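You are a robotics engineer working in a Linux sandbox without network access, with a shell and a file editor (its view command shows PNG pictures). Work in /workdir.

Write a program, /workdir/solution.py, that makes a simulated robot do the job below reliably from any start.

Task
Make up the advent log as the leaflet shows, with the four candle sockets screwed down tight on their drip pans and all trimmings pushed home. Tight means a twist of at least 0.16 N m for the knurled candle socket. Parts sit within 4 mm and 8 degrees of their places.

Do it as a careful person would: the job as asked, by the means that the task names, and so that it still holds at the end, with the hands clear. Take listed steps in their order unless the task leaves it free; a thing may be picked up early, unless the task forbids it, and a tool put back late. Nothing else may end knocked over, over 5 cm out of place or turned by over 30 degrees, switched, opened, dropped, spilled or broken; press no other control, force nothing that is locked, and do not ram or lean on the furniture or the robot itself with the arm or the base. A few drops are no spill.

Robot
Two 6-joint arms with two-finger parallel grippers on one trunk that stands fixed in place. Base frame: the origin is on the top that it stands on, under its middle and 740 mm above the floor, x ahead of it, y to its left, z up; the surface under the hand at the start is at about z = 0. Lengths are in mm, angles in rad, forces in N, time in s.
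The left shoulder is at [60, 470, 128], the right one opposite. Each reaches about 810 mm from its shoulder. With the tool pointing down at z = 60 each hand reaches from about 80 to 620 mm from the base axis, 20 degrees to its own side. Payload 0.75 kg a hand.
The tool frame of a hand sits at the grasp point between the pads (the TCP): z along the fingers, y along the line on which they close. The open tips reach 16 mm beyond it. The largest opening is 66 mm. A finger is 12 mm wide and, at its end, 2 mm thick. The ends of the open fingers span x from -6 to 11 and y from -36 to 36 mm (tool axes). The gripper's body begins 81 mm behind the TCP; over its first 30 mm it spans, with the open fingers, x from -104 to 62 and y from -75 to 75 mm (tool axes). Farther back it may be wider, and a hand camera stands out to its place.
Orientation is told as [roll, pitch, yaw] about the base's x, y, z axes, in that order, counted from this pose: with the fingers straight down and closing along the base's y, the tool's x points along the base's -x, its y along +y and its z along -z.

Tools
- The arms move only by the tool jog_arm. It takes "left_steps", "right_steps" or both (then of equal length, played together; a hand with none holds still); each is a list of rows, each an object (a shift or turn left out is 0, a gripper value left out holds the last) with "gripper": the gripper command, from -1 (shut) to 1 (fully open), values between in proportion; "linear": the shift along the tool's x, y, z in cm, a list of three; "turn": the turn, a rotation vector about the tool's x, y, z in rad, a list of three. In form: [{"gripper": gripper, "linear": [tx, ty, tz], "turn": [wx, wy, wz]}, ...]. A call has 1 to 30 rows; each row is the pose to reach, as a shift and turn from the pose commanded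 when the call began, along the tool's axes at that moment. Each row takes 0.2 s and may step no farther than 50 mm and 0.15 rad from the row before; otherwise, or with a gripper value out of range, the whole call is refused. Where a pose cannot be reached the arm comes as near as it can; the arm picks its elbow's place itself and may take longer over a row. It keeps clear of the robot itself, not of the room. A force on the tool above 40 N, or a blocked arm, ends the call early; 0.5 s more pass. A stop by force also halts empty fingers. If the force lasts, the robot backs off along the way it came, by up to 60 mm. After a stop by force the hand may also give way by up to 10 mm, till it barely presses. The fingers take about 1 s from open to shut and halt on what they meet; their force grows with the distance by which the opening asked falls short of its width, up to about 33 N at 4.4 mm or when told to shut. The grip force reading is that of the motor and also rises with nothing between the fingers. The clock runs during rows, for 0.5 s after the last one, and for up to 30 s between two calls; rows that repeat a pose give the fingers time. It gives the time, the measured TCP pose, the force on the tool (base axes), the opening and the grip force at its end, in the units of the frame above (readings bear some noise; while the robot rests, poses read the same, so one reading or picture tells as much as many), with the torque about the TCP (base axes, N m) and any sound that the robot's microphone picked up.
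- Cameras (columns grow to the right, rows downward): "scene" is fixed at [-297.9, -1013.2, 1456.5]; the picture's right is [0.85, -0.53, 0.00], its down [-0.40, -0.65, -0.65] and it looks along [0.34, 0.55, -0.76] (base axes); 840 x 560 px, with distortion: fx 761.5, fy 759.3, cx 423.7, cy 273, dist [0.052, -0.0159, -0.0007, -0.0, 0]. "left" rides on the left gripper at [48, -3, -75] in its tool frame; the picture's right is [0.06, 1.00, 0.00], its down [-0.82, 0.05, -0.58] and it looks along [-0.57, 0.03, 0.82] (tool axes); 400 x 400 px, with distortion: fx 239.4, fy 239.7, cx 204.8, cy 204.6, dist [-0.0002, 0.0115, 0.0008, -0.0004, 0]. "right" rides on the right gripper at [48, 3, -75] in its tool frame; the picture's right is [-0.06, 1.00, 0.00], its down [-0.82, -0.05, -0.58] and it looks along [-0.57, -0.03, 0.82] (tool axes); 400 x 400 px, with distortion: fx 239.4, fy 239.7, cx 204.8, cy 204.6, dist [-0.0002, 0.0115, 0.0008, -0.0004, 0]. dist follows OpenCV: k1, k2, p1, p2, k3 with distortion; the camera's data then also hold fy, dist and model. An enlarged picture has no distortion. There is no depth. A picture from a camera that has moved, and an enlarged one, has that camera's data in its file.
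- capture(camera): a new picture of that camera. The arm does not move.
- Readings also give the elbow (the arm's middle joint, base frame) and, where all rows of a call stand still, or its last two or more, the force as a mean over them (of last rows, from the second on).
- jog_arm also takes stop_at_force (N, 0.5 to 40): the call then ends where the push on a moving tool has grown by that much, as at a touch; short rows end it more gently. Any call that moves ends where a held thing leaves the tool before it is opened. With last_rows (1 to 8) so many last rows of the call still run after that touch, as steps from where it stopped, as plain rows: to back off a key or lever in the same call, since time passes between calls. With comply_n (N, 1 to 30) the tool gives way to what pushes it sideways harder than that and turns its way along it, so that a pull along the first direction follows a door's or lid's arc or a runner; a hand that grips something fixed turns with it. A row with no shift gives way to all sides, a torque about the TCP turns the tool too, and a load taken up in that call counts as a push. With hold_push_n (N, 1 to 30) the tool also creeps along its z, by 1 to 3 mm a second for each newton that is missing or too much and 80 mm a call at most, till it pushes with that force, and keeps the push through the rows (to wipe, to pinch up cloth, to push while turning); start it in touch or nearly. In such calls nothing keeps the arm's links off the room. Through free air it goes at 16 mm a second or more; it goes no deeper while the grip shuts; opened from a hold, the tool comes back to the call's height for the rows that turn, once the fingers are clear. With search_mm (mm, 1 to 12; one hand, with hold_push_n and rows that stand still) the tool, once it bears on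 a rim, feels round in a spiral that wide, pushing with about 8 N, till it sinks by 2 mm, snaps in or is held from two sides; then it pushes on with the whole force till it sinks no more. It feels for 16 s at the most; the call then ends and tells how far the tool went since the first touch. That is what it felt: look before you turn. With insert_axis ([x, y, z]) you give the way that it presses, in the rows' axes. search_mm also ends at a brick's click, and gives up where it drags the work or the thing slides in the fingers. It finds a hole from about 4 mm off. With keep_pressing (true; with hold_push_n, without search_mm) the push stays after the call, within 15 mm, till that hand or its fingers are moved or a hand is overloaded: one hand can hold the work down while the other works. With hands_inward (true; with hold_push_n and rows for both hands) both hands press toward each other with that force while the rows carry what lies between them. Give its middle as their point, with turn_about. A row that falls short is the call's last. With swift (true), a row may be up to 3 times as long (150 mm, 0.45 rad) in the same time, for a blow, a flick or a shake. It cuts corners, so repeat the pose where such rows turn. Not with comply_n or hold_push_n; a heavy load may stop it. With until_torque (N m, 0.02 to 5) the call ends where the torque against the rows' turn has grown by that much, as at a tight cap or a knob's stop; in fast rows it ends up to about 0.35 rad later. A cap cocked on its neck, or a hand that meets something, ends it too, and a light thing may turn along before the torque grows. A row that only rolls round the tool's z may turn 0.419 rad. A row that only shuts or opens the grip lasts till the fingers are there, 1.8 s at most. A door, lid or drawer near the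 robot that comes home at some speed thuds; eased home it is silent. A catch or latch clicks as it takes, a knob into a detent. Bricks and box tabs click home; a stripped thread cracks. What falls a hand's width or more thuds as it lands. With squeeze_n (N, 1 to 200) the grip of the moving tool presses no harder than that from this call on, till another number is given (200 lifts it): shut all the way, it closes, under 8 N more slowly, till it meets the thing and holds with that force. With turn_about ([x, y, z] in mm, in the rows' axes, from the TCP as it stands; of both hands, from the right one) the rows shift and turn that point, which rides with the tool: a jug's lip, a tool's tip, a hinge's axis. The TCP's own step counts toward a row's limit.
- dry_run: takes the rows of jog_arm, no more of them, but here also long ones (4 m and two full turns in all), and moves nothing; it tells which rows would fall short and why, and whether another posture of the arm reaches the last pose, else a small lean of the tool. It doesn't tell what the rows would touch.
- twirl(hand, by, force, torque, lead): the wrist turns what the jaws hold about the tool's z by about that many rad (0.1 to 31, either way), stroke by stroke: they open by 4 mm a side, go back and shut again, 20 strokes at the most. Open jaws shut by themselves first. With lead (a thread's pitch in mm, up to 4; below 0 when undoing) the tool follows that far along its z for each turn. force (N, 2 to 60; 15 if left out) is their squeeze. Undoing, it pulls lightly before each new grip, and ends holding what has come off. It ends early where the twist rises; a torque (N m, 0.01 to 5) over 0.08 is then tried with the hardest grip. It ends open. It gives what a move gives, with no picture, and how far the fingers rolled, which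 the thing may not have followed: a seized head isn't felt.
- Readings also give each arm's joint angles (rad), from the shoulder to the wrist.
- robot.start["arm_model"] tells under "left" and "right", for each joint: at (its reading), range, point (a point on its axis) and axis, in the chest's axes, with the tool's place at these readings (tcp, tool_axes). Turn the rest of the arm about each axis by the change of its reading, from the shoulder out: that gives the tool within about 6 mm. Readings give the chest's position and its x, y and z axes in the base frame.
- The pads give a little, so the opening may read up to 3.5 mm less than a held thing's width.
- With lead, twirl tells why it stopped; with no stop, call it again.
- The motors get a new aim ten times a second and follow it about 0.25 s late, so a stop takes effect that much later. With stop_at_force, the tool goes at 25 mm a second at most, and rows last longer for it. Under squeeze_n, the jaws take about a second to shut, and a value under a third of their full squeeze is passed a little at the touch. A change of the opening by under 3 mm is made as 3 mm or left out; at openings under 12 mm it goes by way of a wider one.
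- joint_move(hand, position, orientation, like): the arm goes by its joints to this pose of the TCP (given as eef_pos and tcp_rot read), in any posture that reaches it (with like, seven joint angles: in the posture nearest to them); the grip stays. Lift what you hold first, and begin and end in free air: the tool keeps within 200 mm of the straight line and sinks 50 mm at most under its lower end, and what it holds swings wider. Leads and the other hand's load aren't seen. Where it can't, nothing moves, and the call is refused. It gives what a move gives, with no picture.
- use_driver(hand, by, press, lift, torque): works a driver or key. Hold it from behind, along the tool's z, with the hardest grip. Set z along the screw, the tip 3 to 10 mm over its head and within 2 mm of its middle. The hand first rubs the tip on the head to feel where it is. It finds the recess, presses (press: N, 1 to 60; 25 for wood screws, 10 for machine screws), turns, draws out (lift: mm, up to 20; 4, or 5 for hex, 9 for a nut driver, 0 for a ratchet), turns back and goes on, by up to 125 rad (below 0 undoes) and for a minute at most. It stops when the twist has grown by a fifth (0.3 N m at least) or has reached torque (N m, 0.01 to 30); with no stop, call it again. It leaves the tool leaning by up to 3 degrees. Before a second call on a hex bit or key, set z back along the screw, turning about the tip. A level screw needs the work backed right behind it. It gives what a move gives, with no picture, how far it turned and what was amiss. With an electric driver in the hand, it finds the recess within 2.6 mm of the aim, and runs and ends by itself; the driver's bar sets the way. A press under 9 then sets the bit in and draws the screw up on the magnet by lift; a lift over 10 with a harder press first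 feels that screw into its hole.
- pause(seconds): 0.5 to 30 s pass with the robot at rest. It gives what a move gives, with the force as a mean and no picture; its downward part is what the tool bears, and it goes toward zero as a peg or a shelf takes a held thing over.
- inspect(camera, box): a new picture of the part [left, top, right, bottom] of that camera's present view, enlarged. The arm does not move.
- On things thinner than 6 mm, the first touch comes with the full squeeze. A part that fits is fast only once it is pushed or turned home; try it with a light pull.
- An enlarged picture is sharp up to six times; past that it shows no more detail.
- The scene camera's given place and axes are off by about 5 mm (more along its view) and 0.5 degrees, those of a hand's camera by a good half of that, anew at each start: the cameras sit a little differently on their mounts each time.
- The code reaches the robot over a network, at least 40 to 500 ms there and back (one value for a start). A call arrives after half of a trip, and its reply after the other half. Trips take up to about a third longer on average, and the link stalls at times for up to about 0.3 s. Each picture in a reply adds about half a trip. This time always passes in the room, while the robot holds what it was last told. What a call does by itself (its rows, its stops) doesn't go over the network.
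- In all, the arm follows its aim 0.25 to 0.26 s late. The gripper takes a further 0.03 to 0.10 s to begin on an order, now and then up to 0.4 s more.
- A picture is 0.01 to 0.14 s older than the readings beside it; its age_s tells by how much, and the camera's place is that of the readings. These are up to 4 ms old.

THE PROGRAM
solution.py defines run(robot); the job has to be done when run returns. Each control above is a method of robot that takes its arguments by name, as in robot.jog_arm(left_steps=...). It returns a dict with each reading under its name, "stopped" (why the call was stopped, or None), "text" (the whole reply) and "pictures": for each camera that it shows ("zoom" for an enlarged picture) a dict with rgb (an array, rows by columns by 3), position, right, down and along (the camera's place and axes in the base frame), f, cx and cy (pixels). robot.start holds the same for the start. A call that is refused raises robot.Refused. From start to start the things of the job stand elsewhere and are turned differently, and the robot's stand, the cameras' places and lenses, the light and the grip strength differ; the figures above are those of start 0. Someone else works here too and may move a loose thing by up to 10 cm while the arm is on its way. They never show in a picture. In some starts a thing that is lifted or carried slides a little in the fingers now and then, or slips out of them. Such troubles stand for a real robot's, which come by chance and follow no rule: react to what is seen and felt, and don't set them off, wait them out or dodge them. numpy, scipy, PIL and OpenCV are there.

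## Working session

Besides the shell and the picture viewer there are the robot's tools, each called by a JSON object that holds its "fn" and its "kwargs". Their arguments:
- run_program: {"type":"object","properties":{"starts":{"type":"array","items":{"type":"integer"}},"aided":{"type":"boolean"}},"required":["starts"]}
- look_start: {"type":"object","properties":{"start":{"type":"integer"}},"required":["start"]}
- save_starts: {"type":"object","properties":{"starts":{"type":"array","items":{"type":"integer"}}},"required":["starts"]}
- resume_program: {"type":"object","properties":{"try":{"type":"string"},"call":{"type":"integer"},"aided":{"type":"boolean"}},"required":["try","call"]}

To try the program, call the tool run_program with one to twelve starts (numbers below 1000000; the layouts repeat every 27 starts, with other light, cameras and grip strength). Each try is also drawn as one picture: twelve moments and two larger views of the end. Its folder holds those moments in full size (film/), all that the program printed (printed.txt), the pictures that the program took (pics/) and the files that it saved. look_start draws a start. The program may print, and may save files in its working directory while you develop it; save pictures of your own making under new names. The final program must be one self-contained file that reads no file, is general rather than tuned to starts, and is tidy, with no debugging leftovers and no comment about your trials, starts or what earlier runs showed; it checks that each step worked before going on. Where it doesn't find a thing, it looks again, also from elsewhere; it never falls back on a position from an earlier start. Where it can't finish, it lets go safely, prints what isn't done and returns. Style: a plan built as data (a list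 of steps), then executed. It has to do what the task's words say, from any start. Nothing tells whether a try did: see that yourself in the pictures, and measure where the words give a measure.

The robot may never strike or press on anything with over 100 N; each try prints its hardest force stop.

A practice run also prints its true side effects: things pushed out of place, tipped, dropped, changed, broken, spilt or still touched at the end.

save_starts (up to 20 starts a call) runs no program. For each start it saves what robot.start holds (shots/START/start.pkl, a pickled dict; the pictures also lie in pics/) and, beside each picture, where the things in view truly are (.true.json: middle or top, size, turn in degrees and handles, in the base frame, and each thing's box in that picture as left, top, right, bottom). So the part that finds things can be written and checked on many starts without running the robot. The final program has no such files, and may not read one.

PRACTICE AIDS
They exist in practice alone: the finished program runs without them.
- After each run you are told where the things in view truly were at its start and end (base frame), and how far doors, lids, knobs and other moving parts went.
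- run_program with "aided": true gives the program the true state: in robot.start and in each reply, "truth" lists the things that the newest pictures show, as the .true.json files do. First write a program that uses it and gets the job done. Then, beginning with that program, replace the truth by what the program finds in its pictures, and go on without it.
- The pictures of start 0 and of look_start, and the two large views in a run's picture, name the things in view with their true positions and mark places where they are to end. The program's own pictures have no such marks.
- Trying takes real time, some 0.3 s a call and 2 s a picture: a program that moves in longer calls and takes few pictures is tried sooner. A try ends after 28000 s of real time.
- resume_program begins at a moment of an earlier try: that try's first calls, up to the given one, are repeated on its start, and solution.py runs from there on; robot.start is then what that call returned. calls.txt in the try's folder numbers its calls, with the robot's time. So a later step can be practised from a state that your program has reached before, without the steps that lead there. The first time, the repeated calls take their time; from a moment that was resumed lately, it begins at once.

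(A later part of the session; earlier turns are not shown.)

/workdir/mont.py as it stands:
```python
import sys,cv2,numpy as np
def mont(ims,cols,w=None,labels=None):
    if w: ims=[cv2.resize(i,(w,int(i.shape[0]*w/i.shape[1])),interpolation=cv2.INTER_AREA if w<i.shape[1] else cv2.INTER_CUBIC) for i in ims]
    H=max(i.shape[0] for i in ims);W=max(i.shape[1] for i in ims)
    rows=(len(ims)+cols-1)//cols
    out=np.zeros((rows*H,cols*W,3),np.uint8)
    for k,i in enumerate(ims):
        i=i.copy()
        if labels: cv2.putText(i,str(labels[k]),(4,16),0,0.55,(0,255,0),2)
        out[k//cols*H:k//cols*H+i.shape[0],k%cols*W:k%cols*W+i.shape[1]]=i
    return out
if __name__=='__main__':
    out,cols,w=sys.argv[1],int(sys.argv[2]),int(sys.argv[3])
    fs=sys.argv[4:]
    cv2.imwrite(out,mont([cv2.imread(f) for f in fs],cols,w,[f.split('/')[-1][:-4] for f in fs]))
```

{"fn": "run_program", "kwargs": {"starts": [41,45,48,53,38,30,35,71,103], "aided": true}}

```text
start 41: the program ran to its end; ended at 2771 s after 1595 calls; force stops 0; side effects: none; picture: runs/029_start41/film.png
truly, at the start (base frame, mm): brass drip pan middle [256.0, 290.0, 24.0], turned -90.0 degrees; red advent candle middle [256.0, 414.0, 56.0], turned -90.0 degrees; brass drip pan middle [324.0, 290.0, 24.0], turned -90.0 degrees; red advent candle middle [324.0, 414.0, 56.0], turned -90.0 degrees; brass drip pan middle [392.0, 290.0, 24.0], turned -90.0 degrees; red advent candle middle [392.0, 414.0, 56.0], turned -90.0 degrees; brass drip pan middle [488.0, 283.0, 24.0], turned -91.0 degrees; red advent candle middle [460.0, 414.0, 56.0], turned -90.0 degrees; mini fir tree middle [547.0, -389.0, 14.0], turned 17.0 degrees; mini fir tree middle [398.0, -275.0, 54.0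], turned -90.0 degrees; gold star pick middle [540.0, -228.0, 7.0], turned -94.0 degrees; pine cone pick middle [108.0, -332.0, 34.0], turned 66.0 degrees; pine cone pick middle [567.0, -273.0, 34.0], turned -41.0 degrees; pink bauble pick middle [224.0, -57.0, 11.0], turned -96.0 degrees; pink bauble pick middle [330.0, -355.0, 35.0], turned -90.0 degrees; poinsettia pick middle [311.0, -232.0, 31.0], turned 89.0 degrees
truly, at the end (base frame, mm): brass drip pan middle [384.0, 160.0, 42.0], turned -90.0 degrees; red advent candle middle [384.0, 160.0, 104.0], turned -126.0 degrees; brass drip pan middle [383.0, -40.0, 42.0], turned 79.0 degrees; red advent candle middle [383.0, -40.0, 104.0], turned 21.0 degrees; brass drip pan middle [382.0, -140.0, 42.0], turned -147.0 degrees; red advent candle middle [383.0, -140.0, 104.0], turned 113.0 degrees; brass drip pan middle [383.0, 60.0, 42.0], turned -128.0 degrees; red advent candle middle [383.0, 60.0, 104.0], turned -134.0 degrees; mini fir tree middle [427.0, -91.0, 66.0], turned 123.0 degrees; mini fir tree middle [427.0, 109.0, 66.0], turned -63.0 degrees; gold star pick middle [427.0, 9.0, 64.0], turned 90.0 degrees; pine cone pick middle [326.0, -90.0, 52.0], turned 44.0 degrees; pine cone pick middle [327.0, 110.0, 52.0], turned 61.0 degrees; pink bauble pick middle [327.0, 187.0, 47.0], turned -165.0 degrees; pink bauble pick middle [325.0, -168.0, 47.0], turned -67.0 degrees; poinsettia pick middle [326.0, 10.0, 43.0], turned 100.0 degrees
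lay the drip pans over the studs 475s ok
screw the sockets down tight 1407s ok
push the trimmings home 2407s ok
stand the candles in the sockets 2763s ok
calls 1595 troubles 2
real 3151 s, cpu 152, 347 MB

start 45: the program ran to its end; ended at 2804 s after 1774 calls; force stops 0; side effects: none; picture: runs/029_start45/film.png
truly, at the start (base frame, mm): brass drip pan middle [259.0, 299.0, 24.0], turned -90.0 degrees; red advent candle middle [258.0, 423.0, 56.0], turned -90.0 degrees; brass drip pan middle [233.0, 509.0, 6.0], turned -95.0 degrees; red advent candle middle [326.0, 424.0, 56.0], turned -90.0 degrees; brass drip pan middle [536.0, 461.0, 6.0], turned -40.0 degrees; red advent candle middle [394.0, 424.0, 56.0], turned -90.0 degrees; brass drip pan middle [427.0, 311.0, 24.0], turned 122.0 degrees; red advent candle middle [462.0, 425.0, 56.0], turned -90.0 degrees; mini fir tree middle [466.0, -355.0, 54.0], turned -90.0 degrees; mini fir tree middle [398.0, -275.0, 54.0], turned -90.0 degrees; gold star pick middle [600.0, -389.0, 7.0], turned -144.0 degrees; pine cone pick middle [330.0, -275.0, 40.0], turned -90.0 degrees; pine cone pick middle [398.0, -355.0, 40.0], turned -90.0 degrees; pink bauble pick middle [234.0, -40.0, 11.0], turned -92.0 degrees; pink bauble pick middle [579.0, -254.0, 11.0], turned 11.0 degrees; poinsettia pick middle [72.0, -337.0, 25.0], turned 30.0 degrees
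truly, at the end (base frame, mm): brass drip pan middle [383.0, -40.0, 42.0], turned 90.0 degrees; red advent candle middle [384.0, 160.0, 104.0], turned -124.0 degrees; brass drip pan middle [384.0, 159.0, 42.0], turned 52.0 degrees; red advent candle middle [383.0, -41.0, 104.0], turned 22.0 degrees; brass drip pan middle [383.0, 60.0, 42.0], turned -102.0 degrees; red advent candle middle [383.0, -141.0, 104.0], turned 82.0 degrees; brass drip pan middle [383.0, -140.0, 42.0], turned 57.0 degrees; red advent candle middle [383.0, 59.0, 104.0], turned -135.0 degrees; mini fir tree middle [427.0, -91.0, 66.0], turned -58.0 degrees; mini fir tree middle [427.0, 110.0, 66.0], turned 120.0 degrees; gold star pick middle [674.0, -159.0, 10.0], turned 106.0 degrees; pine cone pick middle [326.0, 110.0, 52.0], turned 162.0 degrees; pine cone pick middle [326.0, -90.0, 52.0], turned -52.0 degrees; pink bauble pick middle [327.0, 188.0, 47.0], turned -75.0 degrees; pink bauble pick middle [326.0, -168.0, 47.0], turned -51.0 degrees; poinsettia pick middle [326.0, 10.0, 43.0], turned -146.0 degrees
lay the drip pans over the studs 535s ok
screw the sockets down tight 1480s ok
push the trimmings home 2462s LEFT [('star', 50, 0)]
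stand the candles in the sockets 2797s ok
calls 1774 troubles 4
real 3168 s, cpu 186, 567 MB

start 48: the program ran to its end; ended at 3225 s after 1606 calls; force stops 0; side effects: none; picture: runs/029_start48/film.png
truly, at the start (base frame, mm): brass drip pan middle [269.0, 297.0, 24.0], turned -92.0 degrees; red advent candle middle [273.0, 421.0, 56.0], turned -92.0 degrees; brass drip pan middle [223.0, 134.0, 6.0], turned -99.0 degrees; red advent candle middle [341.0, 418.0, 56.0], turned -92.0 degrees; brass drip pan middle [239.0, 487.0, 6.0], turned 25.0 degrees; red advent candle middle [409.0, 416.0, 56.0], turned -92.0 degrees; brass drip pan middle [539.0, 276.0, 6.0], turned -28.0 degrees; red advent candle middle [477.0, 414.0, 56.0], turned -92.0 degrees; mini fir tree middle [552.0, -286.0, 14.0], turned 28.0 degrees; mini fir tree middle [398.0, -275.0, 54.0], turned -90.0 degrees; gold star pick middle [482.0, -85.0, 7.0], turned -2.0 degrees; pine cone pick middle [487.0, -199.0, 18.0], turned -67.0 degrees; pine cone pick middle [547.0, -375.0, 34.0], turned -143.0 degrees; pink bauble pick middle [104.0, -289.0, 11.0], turned 67.0 degrees; pink bauble pick middle [330.0, -355.0, 35.0], turned -90.0 degrees; poinsettia pick middle [109.0, -335.0, 25.0], turned -93.0 degrees
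truly, at the end (base frame, mm): brass drip pan middle [382.0, 61.0, 42.0], turned -103.0 degrees; red advent candle middle [382.0, 160.0, 104.0], turned -126.0 degrees; red advent candle middle [382.0, -39.0, 104.0], turned 22.0 degrees; brass drip pan middle [382.0, 160.0, 42.0], turned 13.0 degrees; red advent candle middle [382.0, -139.0, 104.0], turned 106.0 degrees; brass drip pan middle [382.0, -40.0, 42.0], turned -72.0 degrees; red advent candle middle [382.0, 61.0, 104.0], turned -135.0 degrees; mini fir tree middle [426.0, -90.0, 66.0], turned 63.0 degrees; mini fir tree middle [426.0, 110.0, 66.0], turned -169.0 degrees; gold star pick middle [426.0, 11.0, 64.0], turned 91.0 degrees; pine cone pick middle [325.0, 111.0, 52.0], turned 39.0 degrees; pine cone pick middle [325.0, -90.0, 52.0], turned -99.0 degrees; pink bauble pick middle [325.0, 189.0, 47.0], turned -176.0 degrees; poinsettia pick middle [325.0, 10.0, 43.0], turned -9.0 degrees; knurled candle socket middle [382.0, -39.0, 55.0], turned 77.0 degrees; knurled candle socket middle [382.0, 161.0, 55.0], turned 132.0 degrees
lay the drip pans over the studs 523s ok
screw the sockets down tight 1536s ok
push the trimmings home 2831s ok
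stand the candles in the sockets 3215s ok
calls 1606 troubles 1
real 3809 s, cpu 153, 347 MB

start 53: the program ran to its end; ended at 2549 s after 1553 calls; force stops 0; side effects: none; picture: runs/029_start53/film.png
truly, at the start (base frame, mm): brass drip pan middle [262.0, 289.0, 24.0], turned -90.0 degrees; red advent candle middle [262.0, 413.0, 56.0], turned -90.0 degrees; brass drip pan middle [220.0, 45.0, 6.0], turned 179.0 degrees; red advent candle middle [330.0, 413.0, 56.0], turned -90.0 degrees; brass drip pan middle [429.0, 267.0, 24.0], turned -62.0 degrees; red advent candle middle [398.0, 413.0, 56.0], turned -90.0 degrees; brass drip pan middle [553.0, 348.0, 6.0], turned 150.0 degrees; red advent candle middle [466.0, 413.0, 56.0], turned -90.0 degrees; mini fir tree middle [592.0, -219.0, 15.0], turned -1.0 degrees; mini fir tree middle [456.0, -213.0, 14.0], turned 61.0 degrees; gold star pick middle [610.0, -322.0, 7.0], turned 39.0 degrees; pine cone pick middle [487.0, -80.0, 34.0], turned 176.0 degrees; pine cone pick middle [398.0, -355.0, 40.0], turned -90.0 degrees; pink bauble pick middle [192.0, -32.0, 11.0], turned -13.0 degrees; pink bauble pick middle [330.0, -355.0, 35.0], turned -90.0 degrees; poinsettia pick middle [109.0, -340.0, 25.0], turned 89.0 degrees
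truly, at the end (base frame, mm): brass drip pan middle [385.0, 59.0, 42.0], turned -101.0 degrees; red advent candle middle [385.0, 160.0, 104.0], turned -123.0 degrees; brass drip pan middle [385.0, -40.0, 42.0], turned 166.0 degrees; red advent candle middle [384.0, -40.0, 104.0], turned 71.0 degrees; brass drip pan middle [384.0, -139.0, 42.0], turned -152.0 degrees; red advent candle middle [384.0, -140.0, 104.0], turned 112.0 degrees; brass drip pan middle [385.0, 159.0, 42.0], turned 118.0 degrees; red advent candle middle [385.0, 60.0, 104.0], turned -135.0 degrees; mini fir tree middle [428.0, -90.0, 66.0], turned -94.0 degrees; mini fir tree middle [428.0, 110.0, 66.0], turned -153.0 degrees; gold star pick middle [428.0, 10.0, 64.0], turned -90.0 degrees; pine cone pick middle [328.0, 110.0, 52.0], turned -161.0 degrees; pine cone pick middle [327.0, -90.0, 52.0], turned -54.0 degrees; pink bauble pick middle [328.0, 188.0, 47.0], turned 83.0 degrees; pink bauble pick middle [327.0, -168.0, 47.0], turned -68.0 degrees; poinsettia pick middle [327.0, 10.0, 43.0], turned -119.0 degrees
lay the drip pans over the studs 453s ok
screw the sockets down tight 1285s ok
push the trimmings home 2226s ok
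stand the candles in the sockets 2541s ok
calls 1553 troubles 1
real 2976 s, cpu 147, 357 MB

start 38: the program ran to its end; ended at 2689 s after 1693 calls; force stops 0; side effects: none; picture: runs/029_start38/film.png
truly, at the start (base frame, mm): brass drip pan middle [262.0, 289.0, 24.0], turned -90.0 degrees; red advent candle middle [262.0, 413.0, 56.0], turned -90.0 degrees; brass drip pan middle [177.0, 332.0, 6.0], turned -163.0 degrees; red advent candle middle [330.0, 413.0, 56.0], turned -90.0 degrees; brass drip pan middle [480.0, 260.0, 24.0], turned -171.0 degrees; red advent candle middle [398.0, 413.0, 56.0], turned -90.0 degrees; brass drip pan middle [559.0, 304.0, 6.0], turned -112.0 degrees; red advent candle middle [466.0, 413.0, 56.0], turned -90.0 degrees; mini fir tree middle [543.0, -368.0, 14.0], turned -13.0 degrees; mini fir tree middle [201.0, -370.0, 14.0], turned -4.0 degrees; gold star pick middle [630.0, -213.0, 8.0], turned -40.0 degrees; pine cone pick middle [330.0, -275.0, 40.0], turned -90.0 degrees; pine cone pick middle [398.0, -355.0, 40.0], turned -90.0 degrees; pink bauble pick middle [182.0, -31.0, 11.0], turned 118.0 degrees; pink bauble pick middle [510.0, -248.0, 11.0], turned 34.0 degrees; poinsettia pick middle [262.0, -355.0, 31.0], turned -90.0 degrees
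truly, at the end (base frame, mm): brass drip pan middle [380.0, -38.0, 42.0], turned 91.0 degrees; red advent candle middle [377.0, 161.0, 104.0], turned -122.0 degrees; brass drip pan middle [377.0, 161.0, 42.0], turned 165.0 degrees; red advent candle middle [381.0, -39.0, 104.0], turned 58.0 degrees; brass drip pan middle [384.0, -138.0, 42.0], turned 135.0 degrees; red advent candle middle [383.0, -139.0, 104.0], turned 113.0 degrees; brass drip pan middle [379.0, 62.0, 42.0], turned -144.0 degrees; red advent candle middle [379.0, 62.0, 104.0], turned -132.0 degrees; mini fir tree middle [422.0, 112.0, 66.0], turned -176.0 degrees; mini fir tree middle [426.0, -88.0, 66.0], turned -179.0 degrees; gold star pick middle [424.0, 12.0, 64.0], turned -89.0 degrees; pine cone pick middle [321.0, 110.0, 52.0], turned 104.0 degrees; pine cone pick middle [326.0, -89.0, 52.0], turned -50.0 degrees; pink bauble pick middle [327.0, -168.0, 47.0], turned -128.0 degrees; pink bauble pick middle [320.0, 188.0, 47.0], turned -116.0 degrees; poinsettia pick middle [323.0, 10.0, 43.0], turned -67.0 degrees
lay the drip pans over the studs 453s ok
screw the sockets down tight 1263s ok
push the trimmings home 2354s ok
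stand the candles in the sockets 2682s ok
calls 1693 troubles 1
real 3181 s, cpu 164, 364 MB

start 30: the program ran to its end; ended at 2791 s after 1739 calls; force stops 0; side effects: none; picture: runs/029_start30/film.png
truly, at the start (base frame, mm): brass drip pan middle [257.0, 285.0, 24.0], turned -92.0 degrees; red advent candle middle [261.0, 409.0, 56.0], turned -92.0 degrees; brass drip pan middle [555.0, 311.0, 6.0], turned -116.0 degrees; red advent candle middle [329.0, 407.0, 56.0], turned -92.0 degrees; brass drip pan middle [393.0, 281.0, 24.0], turned -92.0 degrees; red advent candle middle [397.0, 405.0, 56.0], turned -92.0 degrees; brass drip pan middle [461.0, 278.0, 24.0], turned -92.0 degrees; red advent candle middle [465.0, 402.0, 56.0], turned -92.0 degrees; mini fir tree middle [564.0, -261.0, 14.0], turned 9.0 degrees; mini fir tree middle [181.0, -337.0, 14.0], turned -42.0 degrees; gold star pick middle [652.0, -306.0, 7.0], turned 153.0 degrees; pine cone pick middle [395.0, -226.0, 34.0], turned 168.0 degrees; pine cone pick middle [398.0, -355.0, 40.0], turned -90.0 degrees; pink bauble pick middle [238.0, -48.0, 11.0], turned 112.0 degrees; pink bauble pick middle [330.0, -355.0, 35.0], turned -90.0 degrees; poinsettia pick middle [262.0, -355.0, 31.0], turned -90.0 degrees
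truly, at the end (base frame, mm): brass drip pan middle [384.0, 62.0, 42.0], turned -102.0 degrees; red advent candle middle [384.0, 161.0, 104.0], turned -116.0 degrees; brass drip pan middle [384.0, 161.0, 42.0], turned -70.0 degrees; red advent candle middle [383.0, 61.0, 104.0], turned -136.0 degrees; brass drip pan middle [382.0, -38.0, 42.0], turned -149.0 degrees; red advent candle middle [382.0, -139.0, 104.0], turned 70.0 degrees; brass drip pan middle [382.0, -139.0, 42.0], turned -158.0 degrees; red advent candle middle [383.0, -39.0, 104.0], turned 34.0 degrees; mini fir tree middle [428.0, 110.0, 66.0], turned 156.0 degrees; mini fir tree middle [426.0, -90.0, 66.0], turned -144.0 degrees; gold star pick middle [427.0, 11.0, 64.0], turned 92.0 degrees; pine cone pick middle [327.0, 111.0, 52.0], turned 82.0 degrees; pine cone pick middle [325.0, -89.0, 52.0], turned -49.0 degrees; pink bauble pick middle [327.0, 190.0, 47.0], turned -126.0 degrees; pink bauble pick middle [325.0, -167.0, 47.0], turned -68.0 degrees; poinsettia pick middle [326.0, 12.0, 43.0], turned -68.0 degrees
lay the drip pans over the studs 433s ok
screw the sockets down tight 1215s ok
push the trimmings home 2462s ok
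stand the candles in the sockets 2783s ok
calls 1739 troubles 1
real 3315 s, cpu 157, 349 MB

start 35: the program ran to its end; ended at 3237 s after 1663 calls; force stops 0; side effects: none; picture: runs/029_start35/film.png
truly, at the start (base frame, mm): brass drip pan middle [262.0, 289.0, 24.0], turned -90.0 degrees; red advent candle middle [262.0, 413.0, 56.0], turned -90.0 degrees; brass drip pan middle [330.0, 289.0, 24.0], turned -90.0 degrees; red advent candle middle [330.0, 413.0, 56.0], turned -90.0 degrees; brass drip pan middle [241.0, 478.0, 6.0], turned 179.0 degrees; red advent candle middle [398.0, 413.0, 56.0], turned -90.0 degrees; brass drip pan middle [555.0, 381.0, 6.0], turned -162.0 degrees; red advent candle middle [466.0, 413.0, 56.0], turned -90.0 degrees; mini fir tree middle [595.0, -250.0, 14.0], turned -48.0 degrees; mini fir tree middle [491.0, -164.0, 14.0], turned -143.0 degrees; gold star pick middle [607.0, -280.0, 7.0], turned 118.0 degrees; pine cone pick middle [330.0, -275.0, 40.0], turned -90.0 degrees; pine cone pick middle [398.0, -355.0, 40.0], turned -90.0 degrees; pink bauble pick middle [222.0, -221.0, 11.0], turned -95.0 degrees; pink bauble pick middle [330.0, -355.0, 35.0], turned -90.0 degrees; poinsettia pick middle [183.0, -347.0, 25.0], turned -180.0 degrees
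truly, at the end (base frame, mm): brass drip pan middle [385.0, -41.0, 42.0], turned 66.0 degrees; red advent candle middle [388.0, 159.0, 104.0], turned -126.0 degrees; brass drip pan middle [382.0, -141.0, 42.0], turned -157.0 degrees; red advent candle middle [384.0, -41.0, 104.0], turned 65.0 degrees; brass drip pan middle [388.0, 158.0, 42.0], turned 135.0 degrees; red advent candle middle [383.0, -141.0, 104.0], turned 94.0 degrees; brass drip pan middle [386.0, 58.0, 42.0], turned 139.0 degrees; red advent candle middle [386.0, 59.0, 104.0], turned -125.0 degrees; mini fir tree middle [427.0, -92.0, 66.0], turned -119.0 degrees; mini fir tree middle [431.0, 108.0, 66.0], turned 156.0 degrees; gold star pick middle [429.0, 8.0, 64.0], turned 89.0 degrees; pine cone pick middle [330.0, 109.0, 52.0], turned 102.0 degrees; pine cone pick middle [326.0, -90.0, 52.0], turned -49.0 degrees; pink bauble pick middle [331.0, 187.0, 47.0], turned -115.0 degrees; poinsettia pick middle [329.0, 10.0, 43.0], turned -168.0 degrees; knurled candle socket middle [384.0, -41.0, 55.0], turned 120.0 degrees
lay the drip pans over the studs 711s ok
screw the sockets down tight 1729s ok
push the trimmings home 2833s ok
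stand the candles in the sockets 3227s ok
calls 1663 troubles 2
real 3561 s, cpu 157, 362 MB

start 71: the program ran to its end; ended at 2832 s after 1692 calls; force stops 0; side effects: none; picture: runs/029_start71/film.png
truly, at the start (base frame, mm): brass drip pan middle [262.0, 289.0, 24.0], turned -90.0 degrees; red advent candle middle [262.0, 413.0, 56.0], turned -90.0 degrees; brass drip pan middle [195.0, 426.0, 6.0], turned 162.0 degrees; red advent candle middle [330.0, 413.0, 56.0], turned -90.0 degrees; brass drip pan middle [181.0, 338.0, 6.0], turned 54.0 degrees; red advent candle middle [398.0, 413.0, 56.0], turned -90.0 degrees; brass drip pan middle [545.0, 358.0, 6.0], turned -103.0 degrees; red advent candle middle [466.0, 413.0, 56.0], turned -90.0 degrees; mini fir tree middle [417.0, -204.0, 38.0], turned 37.0 degrees; mini fir tree middle [484.0, -189.0, 16.0], turned 100.0 degrees; gold star pick middle [651.0, -369.0, 7.0], turned 5.0 degrees; pine cone pick middle [620.0, -273.0, 34.0], turned -50.0 degrees; pine cone pick middle [494.0, -111.0, 34.0], turned -81.0 degrees; pink bauble pick middle [255.0, -6.0, 11.0], turned -157.0 degrees; pink bauble pick middle [330.0, -355.0, 35.0], turned -90.0 degrees; poinsettia pick middle [262.0, -355.0, 31.0], turned -90.0 degrees
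truly, at the end (base frame, mm): brass drip pan middle [383.0, -141.0, 42.0], turned -158.0 degrees; red advent candle middle [385.0, 159.0, 104.0], turned -125.0 degrees; brass drip pan middle [385.0, 160.0, 42.0], turned 150.0 degrees; red advent candle middle [383.0, -41.0, 104.0], turned 68.0 degrees; brass drip pan middle [384.0, 59.0, 42.0], turned 10.0 degrees; red advent candle middle [382.0, -141.0, 104.0], turned 77.0 degrees; brass drip pan middle [383.0, -41.0, 42.0], turned -142.0 degrees; red advent candle middle [384.0, 59.0, 104.0], turned -135.0 degrees; mini fir tree middle [428.0, 109.0, 66.0], turned -1.0 degrees; mini fir tree middle [426.0, -91.0, 66.0], turned 122.0 degrees; gold star pick middle [428.0, 9.0, 64.0], turned 91.0 degrees; pine cone pick middle [326.0, -90.0, 52.0], turned 163.0 degrees; pine cone pick middle [327.0, 110.0, 52.0], turned -81.0 degrees; pink bauble pick middle [328.0, 188.0, 47.0], turned -134.0 degrees; pink bauble pick middle [325.0, -169.0, 47.0], turned -67.0 degrees; poinsettia pick middle [327.0, 10.0, 43.0], turned -74.0 degrees
lay the drip pans over the studs 486s ok
screw the sockets down tight 1351s ok
push the trimmings home 2490s ok
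stand the candles in the sockets 2824s ok
calls 1692 troubles 1
real 3401 s, cpu 152, 348 MB

start 103: the program ran to its end; ended at 2554 s after 1614 calls; force stops 0; side effects: none; picture: runs/029_start103/film.png
truly, at the start (base frame, mm): brass drip pan middle [262.0, 289.0, 24.0], turned -90.0 degrees; red advent candle middle [262.0, 413.0, 56.0], turned -90.0 degrees; brass drip pan middle [330.0, 289.0, 24.0], turned -90.0 degrees; red advent candle middle [330.0, 413.0, 56.0], turned -90.0 degrees; brass drip pan middle [230.0, 98.0, 6.0], turned 53.0 degrees; red advent candle middle [398.0, 413.0, 56.0], turned -90.0 degrees; brass drip pan middle [530.0, 279.0, 6.0], turned 156.0 degrees; red advent candle middle [466.0, 413.0, 56.0], turned -90.0 degrees; mini fir tree middle [494.0, -199.0, 14.0], turned -47.0 degrees; mini fir tree middle [560.0, -286.0, 16.0], turned 18.0 degrees; gold star pick middle [603.0, -335.0, 7.0], turned -108.0 degrees; pine cone pick middle [330.0, -275.0, 40.0], turned -90.0 degrees; pine cone pick middle [480.0, -64.0, 23.0], turned -177.0 degrees; pink bauble pick middle [170.0, -63.0, 11.0], turned -3.0 degrees; pink bauble pick middle [330.0, -355.0, 35.0], turned -90.0 degrees; poinsettia pick middle [213.0, -325.0, 25.0], turned 131.0 degrees
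truly, at the end (base frame, mm): brass drip pan middle [381.0, 59.0, 42.0], turned -100.0 degrees; red advent candle middle [381.0, 158.0, 104.0], turned -124.0 degrees; brass drip pan middle [382.0, -41.0, 42.0], turned 56.0 degrees; red advent candle middle [382.0, -42.0, 104.0], turned 47.0 degrees; brass drip pan middle [382.0, -142.0, 42.0], turned 30.0 degrees; red advent candle middle [382.0, -142.0, 104.0], turned 90.0 degrees; brass drip pan middle [381.0, 158.0, 42.0], turned -69.0 degrees; red advent candle middle [381.0, 58.0, 104.0], turned -135.0 degrees; mini fir tree middle [425.0, 108.0, 66.0], turned -30.0 degrees; mini fir tree middle [426.0, -92.0, 66.0], turned 150.0 degrees; gold star pick middle [426.0, 8.0, 64.0], turned 93.0 degrees; pine cone pick middle [326.0, -92.0, 52.0], turned -69.0 degrees; pine cone pick middle [324.0, 108.0, 52.0], turned -1.0 degrees; pink bauble pick middle [324.0, 185.0, 47.0], turned 92.0 degrees; pink bauble pick middle [325.0, -171.0, 47.0], turned -68.0 degrees; poinsettia pick middle [324.0, 8.0, 43.0], turned 140.0 degrees
lay the drip pans over the studs 400s ok
screw the sockets down tight 1338s ok
push the trimmings home 2223s ok
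stand the candles in the sockets 2547s ok
calls 1614 troubles 0
real 3120 s, cpu 156, 447 MB
```

```bash
cd /workdir; for s in 41 45 48 53 38 30 35 71 103; do echo "== $s"; grep -E 'TROUBLE|LOG MOVED|NO HOP|new stance|UNSEEN|RECOVER|REFUSED' runs/029_start$s/log.txt | cut -c1-170; done
```

```text
== 41
310 503s REFUSED joint_move it found no way there; nothing moved
410 714s REFUSED joint_move it found no way there; nothing moved
506 916s  TROUBLE the socket is not where it was
669 1210s REFUSED joint_move it found no way there; nothing moved
942 1688s REFUSED joint_move it found no way there; nothing moved
1057 1897s REFUSED joint_move it found no way there; nothing moved
1137 2025s REFUSED joint_move it found no way there; nothing moved
1144 2038s  TROUBLE the fingers missed the bauble
1450 2523s REFUSED joint_move it found no way there; nothing moved
1505 2618s REFUSED joint_move it found no way there; nothing moved
1559 2708s REFUSED joint_move it found no way there; nothing moved
== 45
133 196s  TROUBLE the right arm stopped in row 6 (right hand): the held thing left the tool; the commanded pose is now the measured one
159 231s  TROUBLE the right arm stopped (right hand): the held thing left the tool; the commanded pose is now the measured one
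385 556s REFUSED joint_move it found no way there; nothing moved
487 752s REFUSED joint_move it found no way there; nothing moved
611 971s REFUSED joint_move it found no way there; nothing moved
612 976s  TROUBLE the left arm stopped in row 20 (left hand): the held thing left the tool; the commanded pose is now the measured one
656 1028s REFUSED joint_move it found no way there; nothing moved
769 1241s REFUSED joint_move it found no way there; nothing moved
824 1321s REFUSED joint_move it found no way there; nothing moved
1058 1694s REFUSED joint_move it found no way there; nothing moved
1059 1697s  TROUBLE the right arm stopped in row 8 (right hand): the held thing left the tool; the commanded pose is now the measured one
1178 1878s  NO HOP
1552 2451s  NO HOP
1556 2462s  NO HOP
1573 2489s REFUSED joint_move it found no way there; nothing moved
1686 2670s REFUSED joint_move it found no way there; nothing moved
1735 2743s REFUSED joint_move it found no way there; nothing moved
== 48
291 551s REFUSED joint_move it found no way there; nothing moved
396 786s REFUSED joint_move it found no way there; nothing moved
508 1045s REFUSED joint_move it found no way there; nothing moved
612 1272s REFUSED joint_move it found no way there; nothing moved
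613 1276s  TROUBLE the left arm stopped in row 12 (left hand): the held thing left the tool; the commanded pose is now the measured one
761 1568s REFUSED joint_move it found no way there; nothing moved
858 1762s REFUSED joint_move it found no way there; nothing moved
942 1926s REFUSED joint_move it found no way there; nothing moved
970 1983s REFUSED joint_move it found no way there; nothing moved
987 2019s REFUSED joint_move it found no way there; nothing moved
1038 2119s REFUSED joint_move it found no way there; nothing moved
1571 3153s REFUSED joint_move it found no way there; nothing moved
== 53
309 473s REFUSED joint_move it found no way there; nothing moved
433 709s REFUSED joint_move it found no way there; nothing moved
766 1310s REFUSED joint_move it found no way there; nothing moved
774 1326s   new stance None
774 1326s  TROUBLE the tree sits too askew in the fingers
781 1337s REFUSED joint_move it found no way there; nothing moved
969 1644s REFUSED joint_move it found no way there; nothing moved
1010 1707s REFUSED joint_move it found no way there; nothing moved
1088 1835s REFUSED joint_move it found no way there; nothing moved
1517 2491s REFUSED joint_move it found no way there; nothing moved
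== 38
314 472s REFUSED joint_move it found no way there; nothing moved
425 672s REFUSED joint_move it found no way there; nothing moved
761 1291s REFUSED joint_move it found no way there; nothing moved
774 1318s  TROUBLE the right arm stopped in row 3 (right hand): the held thing left the tool; the commanded pose is now the measured one
915 1507s REFUSED joint_move it found no way there; nothing moved
1074 1746s REFUSED joint_move it found no way there; nothing moved
1198 1941s REFUSED joint_move it found no way there; nothing moved
1601 2549s REFUSED joint_move it found no way there; nothing moved
1656 2629s REFUSED joint_move it found no way there; nothing moved
== 30
518 825s REFUSED joint_move it found no way there; nothing moved
641 1051s REFUSED joint_move it found no way there; nothing moved
849 1411s  TROUBLE the pine cone finds no way in
856 1422s REFUSED joint_move it found no way there; nothing moved
1129 1851s REFUSED joint_move it found no way there; nothing moved
1289 2110s REFUSED joint_move it found no way there; nothing moved
1542 2483s REFUSED joint_move it found no way there; nothing moved
1603 2586s REFUSED joint_move it found no way there; nothing moved
1652 2661s REFUSED joint_move it found no way there; nothing moved
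1701 2733s REFUSED joint_move it found no way there; nothing moved
== 35
136 257s  TROUBLE the right arm stopped (right hand): the held thing left the tool; the commanded pose is now the measured one
310 576s  TROUBLE the fingers missed the drip pan
403 740s REFUSED joint_move it found no way there; nothing moved
631 1234s REFUSED joint_move it found no way there; nothing moved
880 1763s REFUSED joint_move it found no way there; nothing moved
1128 2231s REFUSED joint_move it found no way there; nothing moved
1626 3165s REFUSED joint_move it found no way there; nothing moved
== 71
325 507s REFUSED joint_move it found no way there; nothing moved
430 705s REFUSED joint_move it found no way there; nothing moved
568 949s REFUSED joint_move it found no way there; nothing moved
676 1163s REFUSED joint_move it found no way there; nothing moved
812 1407s REFUSED joint_move it found no way there; nothing moved
819 1422s   new stance None
819 1422s  TROUBLE the tree sits too askew in the fingers
825 1433s REFUSED joint_move it found no way there; nothing moved
858 1487s REFUSED joint_move it found no way there; nothing moved
948 1632s REFUSED joint_move it found no way there; nothing moved
1144 1947s REFUSED joint_move it found no way there; nothing moved
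1199 2036s REFUSED joint_move it found no way there; nothing moved
1393 2354s   new stance [ 1.   0.6  1.2 -0.   1.6  0. ]
1497 2513s REFUSED joint_move it found no way there; nothing moved
1552 2609s REFUSED joint_move it found no way there; nothing moved
1652 2765s REFUSED joint_move it found no way there; nothing moved
== 103
282 421s REFUSED joint_move it found no way there; nothing moved
608 963s REFUSED joint_move it found no way there; nothing moved
710 1145s REFUSED joint_move it found no way there; nothing moved
765 1227s REFUSED joint_move it found no way there; nothing moved
853 1395s REFUSED joint_move it found no way there; nothing moved
928 1516s REFUSED joint_move it found no way there; nothing moved
1047 1699s REFUSED joint_move it found no way there; nothing moved
1141 1844s REFUSED joint_move it found no way there; nothing moved
1209 1944s REFUSED joint_move it found no way there; nothing moved
1580 2499s REFUSED joint_move it found no way there; nothing moved
```

```bash
cd /workdir; awk '/JOB star/{p=1} /JOB (tree|pine|bauble|poins|candle)/{p=0} p' runs/029_start45/log.txt | grep -v ' reg ' | cut -c1-190 | head -90
```

```text
1041 1667s JOB star 50 0
1046 1675s  sight star [ 583.7 -371.1    6.9] t92 q0.19 -> star [ 585.5 -370.3    5.6] t93 q0.47
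1046 1675s  hop right pitch -75 w 6 cost 0.2+0.3 [323.9  11.2  24.9] 0.0 
1050 1683s   pre [-0.7  0.1  1.2] q 0.50 bias -1.0
1054 1689s   grip miss [-0.4  0.9  1.1] gap 4.5 of 6.0 F [1.4 1.5 2.9]
1055 1691s   lifted [ 0.7 -0.  24.2] gap 4.5 F [ 0.6  0.  -5.2]
1058 1694s REFUSED joint_move it found no way there; nothing moved
1059 1697s  TROUBLE the right arm stopped in row 8 (right hand): the held thing left the tool; the commanded pose is now the measured one
1066 1704s  find_log [ 0.4 -0.8  0. ] 4.996659267833972
1071 1712s  sight star [ 549.  -186.6  252. ] t79 q0.47 -> star [ 549.  -186.9  251.6] t92 q-0.23
1078 1720s  find_log [-0.1  1.2  0. ] 4.995320075378853
1087 1731s  found star [ 396.9 -155.3   68.4] t0 q0.05 s13
1092 1737s  sight star [ 396.9 -155.3   68.4] t0 q0.05 -> star [ 401.7 -155.3   79.9] t0 q0.04
1099 1745s  find_log [-0.2 -0.7  0. ] 4.997100252799585
1108 1757s  found star [ 557.3 -202.     7.2] t91 q0.20 s39
1113 1763s  sight star [ 557.3 -202.     7.2] t91 q0.20 -> star [ 557.8 -200.9    6.6] t95 q0.36
1113 1763s  hop stroke right [70.  -0.7  0.4]
1126 1789s  sight star [ 627.8 -201.6    7.5] t95 q0.36 -> star [ 626.  -196.6    5.6] t95 q0.47
1126 1789s  hop stroke right [40.  -0.4  0.2]
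1141 1820s  sight star [ 666.  -197.     7.8] t95 q0.47 -> star [ 665.2 -192.3    7.7] t94 q0.43
1141 1820s  hop stroke right [-36.8  15.7  -0.2]
1157 1854s  sight star [ 628.4 -176.7    7.5] t94 q0.43 -> star [ 638.2 -176.5   12. ] t0 q0.01
1164 1862s  find_log [-0.1 -0.7  0. ] 5.997207516687199
1173 1872s  found star [ 650.4 -164.     9. ] t90 q0.22 s66
1178 1878s  sight star [ 650.4 -164.     9. ] t90 q0.22 -> star [ 650.2 -163.5    8.9] t92 q0.46
1178 1878s  NO HOP
1546 2443s JOB star 50 0
1552 2451s  sight star [ 650.2 -163.5    5.9] t92 q0.46 -> star [ 650.6 -163.3    7.5] t92 q0.44
1552 2451s  NO HOP
1552 2451s JOB star 50 0
1556 2462s  sight star [ 650.6 -163.3    6. ] t92 q0.44 -> star [ 650.6 -164.1    9.4] t93 q0.46
1556 2462s  NO HOP
```

```bash
cd /workdir; cat sh.py | head -30; cat st.py; cat pl.py; python3 sh.py 029_start45 'sight star' 4 330 1105 1180
```

```text
"sh.py run regex cols width first last [raw]: fitted overlays (and raw pictures) between two call numbers"
import pickle,sys,re,cv2,numpy as np
from mont import mont
from lib import rgb_of
d='runs/'+sys.argv[1];lo,hi=int(sys.argv[5]),int(sys.argv[6])
L=[(n,t,cv2.imdecode(j,1)) for n,t,j in pickle.load(open(d+'/notes.pkl','rb'))]
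start,log=pickle.load(open(d+'/rec.pkl','rb'))
L+=[(n,t,rgb_of(d,list(r['pictures'].values())[0])[...,::-1]) for name,k,r,t,n in log if lo<=n<=hi and name in('inspect','capture') and (len(sys.argv)>7 or re.match('blocked|seated|place|scene',t or ''))]
L=sorted([e for e in L if lo<=e[0]<=hi and re.search(sys.argv[2],e[1] or '')],key=lambda e:e[0])
print(len(L));cv2.imwrite('v/a.png',mont([e[2] for e in L],int(sys.argv[3]),int(sys.argv[4]),['%d %s'%e[:2] for e in L]))
"load a snapshot into the present library"
from replay import *
import lib
KINDS={k.name:k for k in STOCK}
def state(run,n,label=''):
    start,S=pickle.load(open('runs/%s/snaps.pkl'%run,'rb'));s=[x for x in S if x['n']<=n and label in x['label']][-1]
    w=Worker(Fake(start));w.calibration.use(s['cal']);w.world.log=s['log']
    w.world.fixtures={k:Part(k,p) for k,p in zip((LEFT_BOARD,RIGHT_BOARD,LEAFLET),s['fix'])}
    w.world.parts=[Part(KINDS[k],p,0,q,b,h,h) for k,p,q,b,h in s['parts']]
    for a,(q,gap,held,grip,grey) in zip(w.arms,s['arms']): a.q,a.gap,a.grip,a.grey=q,gap,grip,grey;a.held=None if held is None else w.world.parts[held]
    w.label=s['label'];return w
"offline plan of a whole job from a snapshot"
from st import *
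import glob,time
from multiprocessing import Pool
def source(s):
    for r in ('026','025','024','023','021'):
        if os.path.exists('runs/%s_start%d/snaps.pkl'%(r,s)): return '%s_start%d'%(r,s),(10**6 if r!='021' else 140)
def load(s):
    run,n=source(s)
    if n<1000: n=pickle.load(open('runs/%s/snaps.pkl'%run,'rb'))[1][0]['n']
    return state(run,n,'JOB')
def one(s):
    w=load(s);out=[];t=time.time();W=w.world;hops=0
    for title,jobs in PLAN:
      for r in range(2):
        left=[];jobs=list(jobs)
        while jobs:
            job=min(jobs,key=lambda job: min(map(W.elbow_room,W.loose(job[0])),default=np.inf));jobs.remove(job);kind,x,y=job
            goal=W.home(kind,x,y);loose=[p for p in W.parts if p.kind is kind and not p.home]
            if not loose: out.append('none '+kind.name);continue
            p=w.choose(kind,goal);b=brief(p)[:-6];seq=[]
            for k in range(6):
                hop=plan_hop(w.arms,W,p,goal)
                st=plan_stroke(w.arms,W,p) if not hop or hop.pick.cost>TIGHT else None
                if st:
                    seq.append('STROKE %s %s from %s dir %s (hop %s)'%(st.arm.name[0],st.shift,st.first[:3,3],(st.first[:3,2]*10).round(),hop and round(hop.pick.cost,1)));p.pose=shifted(p.pose,st.shift);c=9;continue
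                if hop is None: break
                g=grasps_of(kind);seq.append('%s w%.0f p%.0f %.1f+%.1f'%(hop.arm.name[0],g.widths[hop.grasp],np.degrees(g.pitches[hop.grasp]),hop.pick.cost,hop.place.cost));hops+=1
                p.pose=shifted(hop.place.pose,hop.site.point)
                if k==0: c=hop.pick.cost
                if hop.site.final: p.home=True;break
            if not p.home: p.stuck+=1;left.append((kind,x,y));out.append('NOHOP r%d '%r+b+str(seq))
            elif c>1.4 or len(seq)>3 or hop.place.cost>1.4: out.append('hard '+b+str(seq))
        jobs=left
    return '%d (%d hops, %.0fs)\n   '%(s,hops,time.time()-t)+'\n   '.join(out)
if __name__=='__main__':
    np.set_printoptions(precision=0)
    for r in Pool(2).imap(one,[int(a) for a in sys.argv[1:]] or range(27)): print(r,flush=True)
10
```

View /workdir/v/a.png

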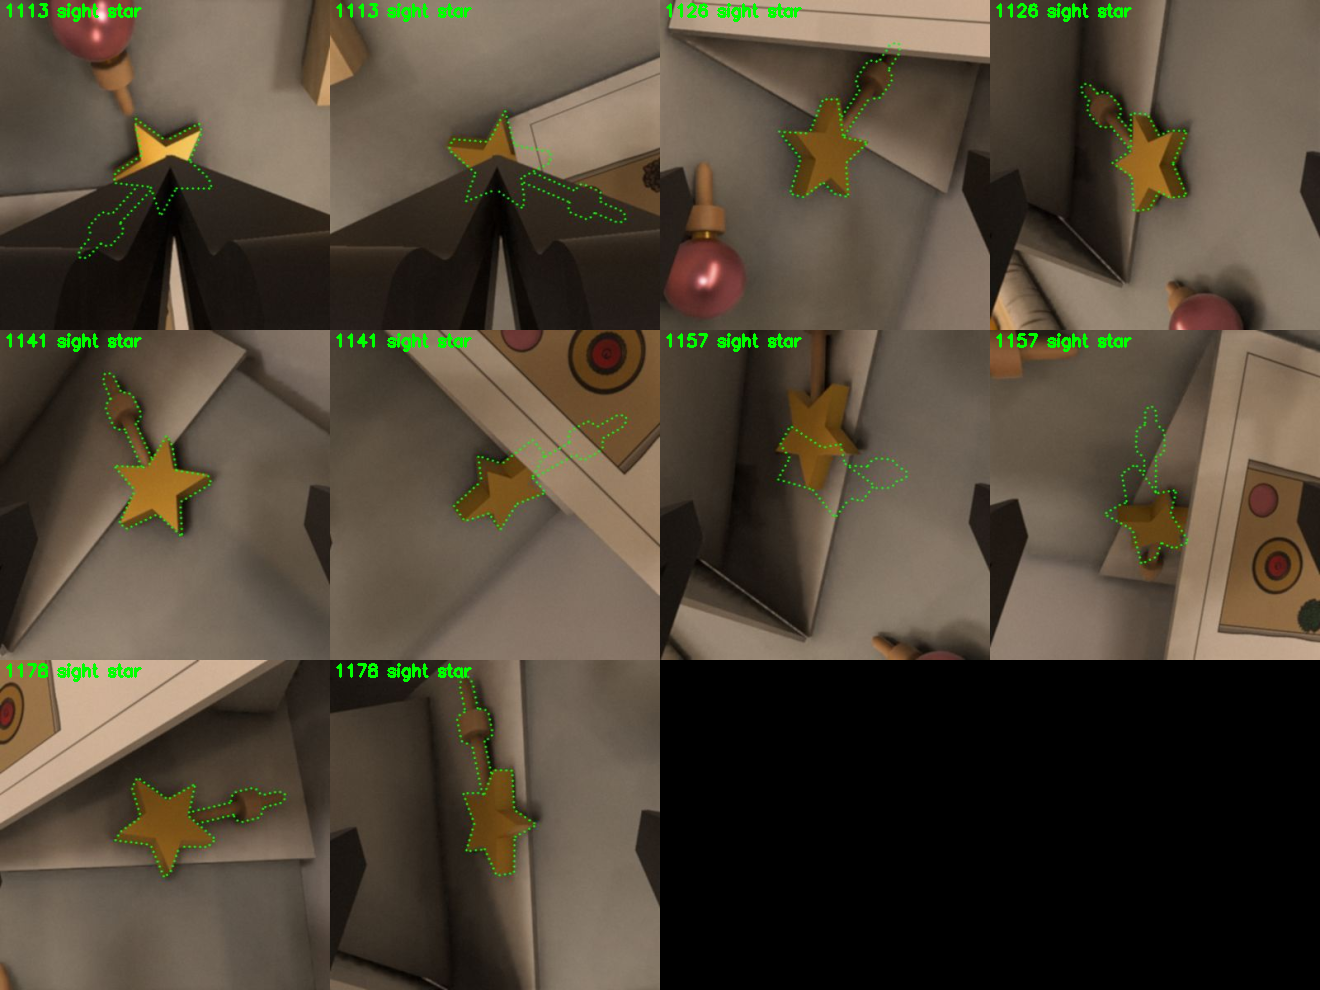

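```bash
cd /workdir; for r in runs/02[5-9]_start*; do [ -f $r/log.txt ] && awk -v r=$(basename $r) '/JOB/{job=$4" "$5} /left the tool|slipped out/{if(p)print r,job,at,"-> (none)";p=1;at="";n=$1} p&&/ sight /{if(at==""){match($0,/\[[^]]*\]/);at=substr($0,RSTART,RLENGTH)}; last=$0} p&&/ hop |NO HOP/{match(last,/-> .*/);print r,n,at,substr(last,RSTART,60),$3,$4,$5;p=0}' $r/log.txt; done | tr -s ' '
```

```text
027_start32 606 [515.4 477.5 77.8] -> socket [551. 463.5 13.8] t88 q0.47 hop left pitch
027_start32 962 [ 514.9 -218.5 71.7] -> star [ 526.2 -222.5 7.6] t91 q0.38 hop right pitch
027_start49 1891 [399.7 168.7 115.6] -> pine cone [512.9 -72. 9.9] t93 q0.17 hop stroke right
027_start49 2516 [352.3 21.1 82.3] -> tree [496.5 64. 13.3] t104 q0.38 hop left pitch
027_start51 1082 [421.5 16.1 98.3] -> tree [ 593. -307.7 11.8] t104 q0.34 hop right pitch
029_start35 136 [ 375.3 -136.7 87.7] -> drip pan [ 343. -113.1 42. ] t0 q0.45 hop right pitch
029_start38 774 [320.1 191.8 86.6] -> bauble [427.2 271.9 33.4] t74 q0.48 hop left pitch
029_start45 133 [241.7 12. 29.1] -> drip pan [238.2 11.7 3.5] t0 q0.48 hop right pitch
029_start45 159 [ 355.1 -100.4 90.2] -> drip pan [348.3 -84.2 41.1] t0 q0.43 hop right pitch
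029_start45 612 [475.4 183.8 76.3] -> socket [501.4 157.5 13.1] t89 q0.57 hop left pitch
029_start45 1059 [ 549. -186.6 252. ] -> star [ 557.8 -200.9 6.6] t95 q0.36 hop stroke right
029_start48 613 [297.8 284.9 102.1] -> socket [312.8 261. 31.1] t93 q0.54 hop left pitch
```

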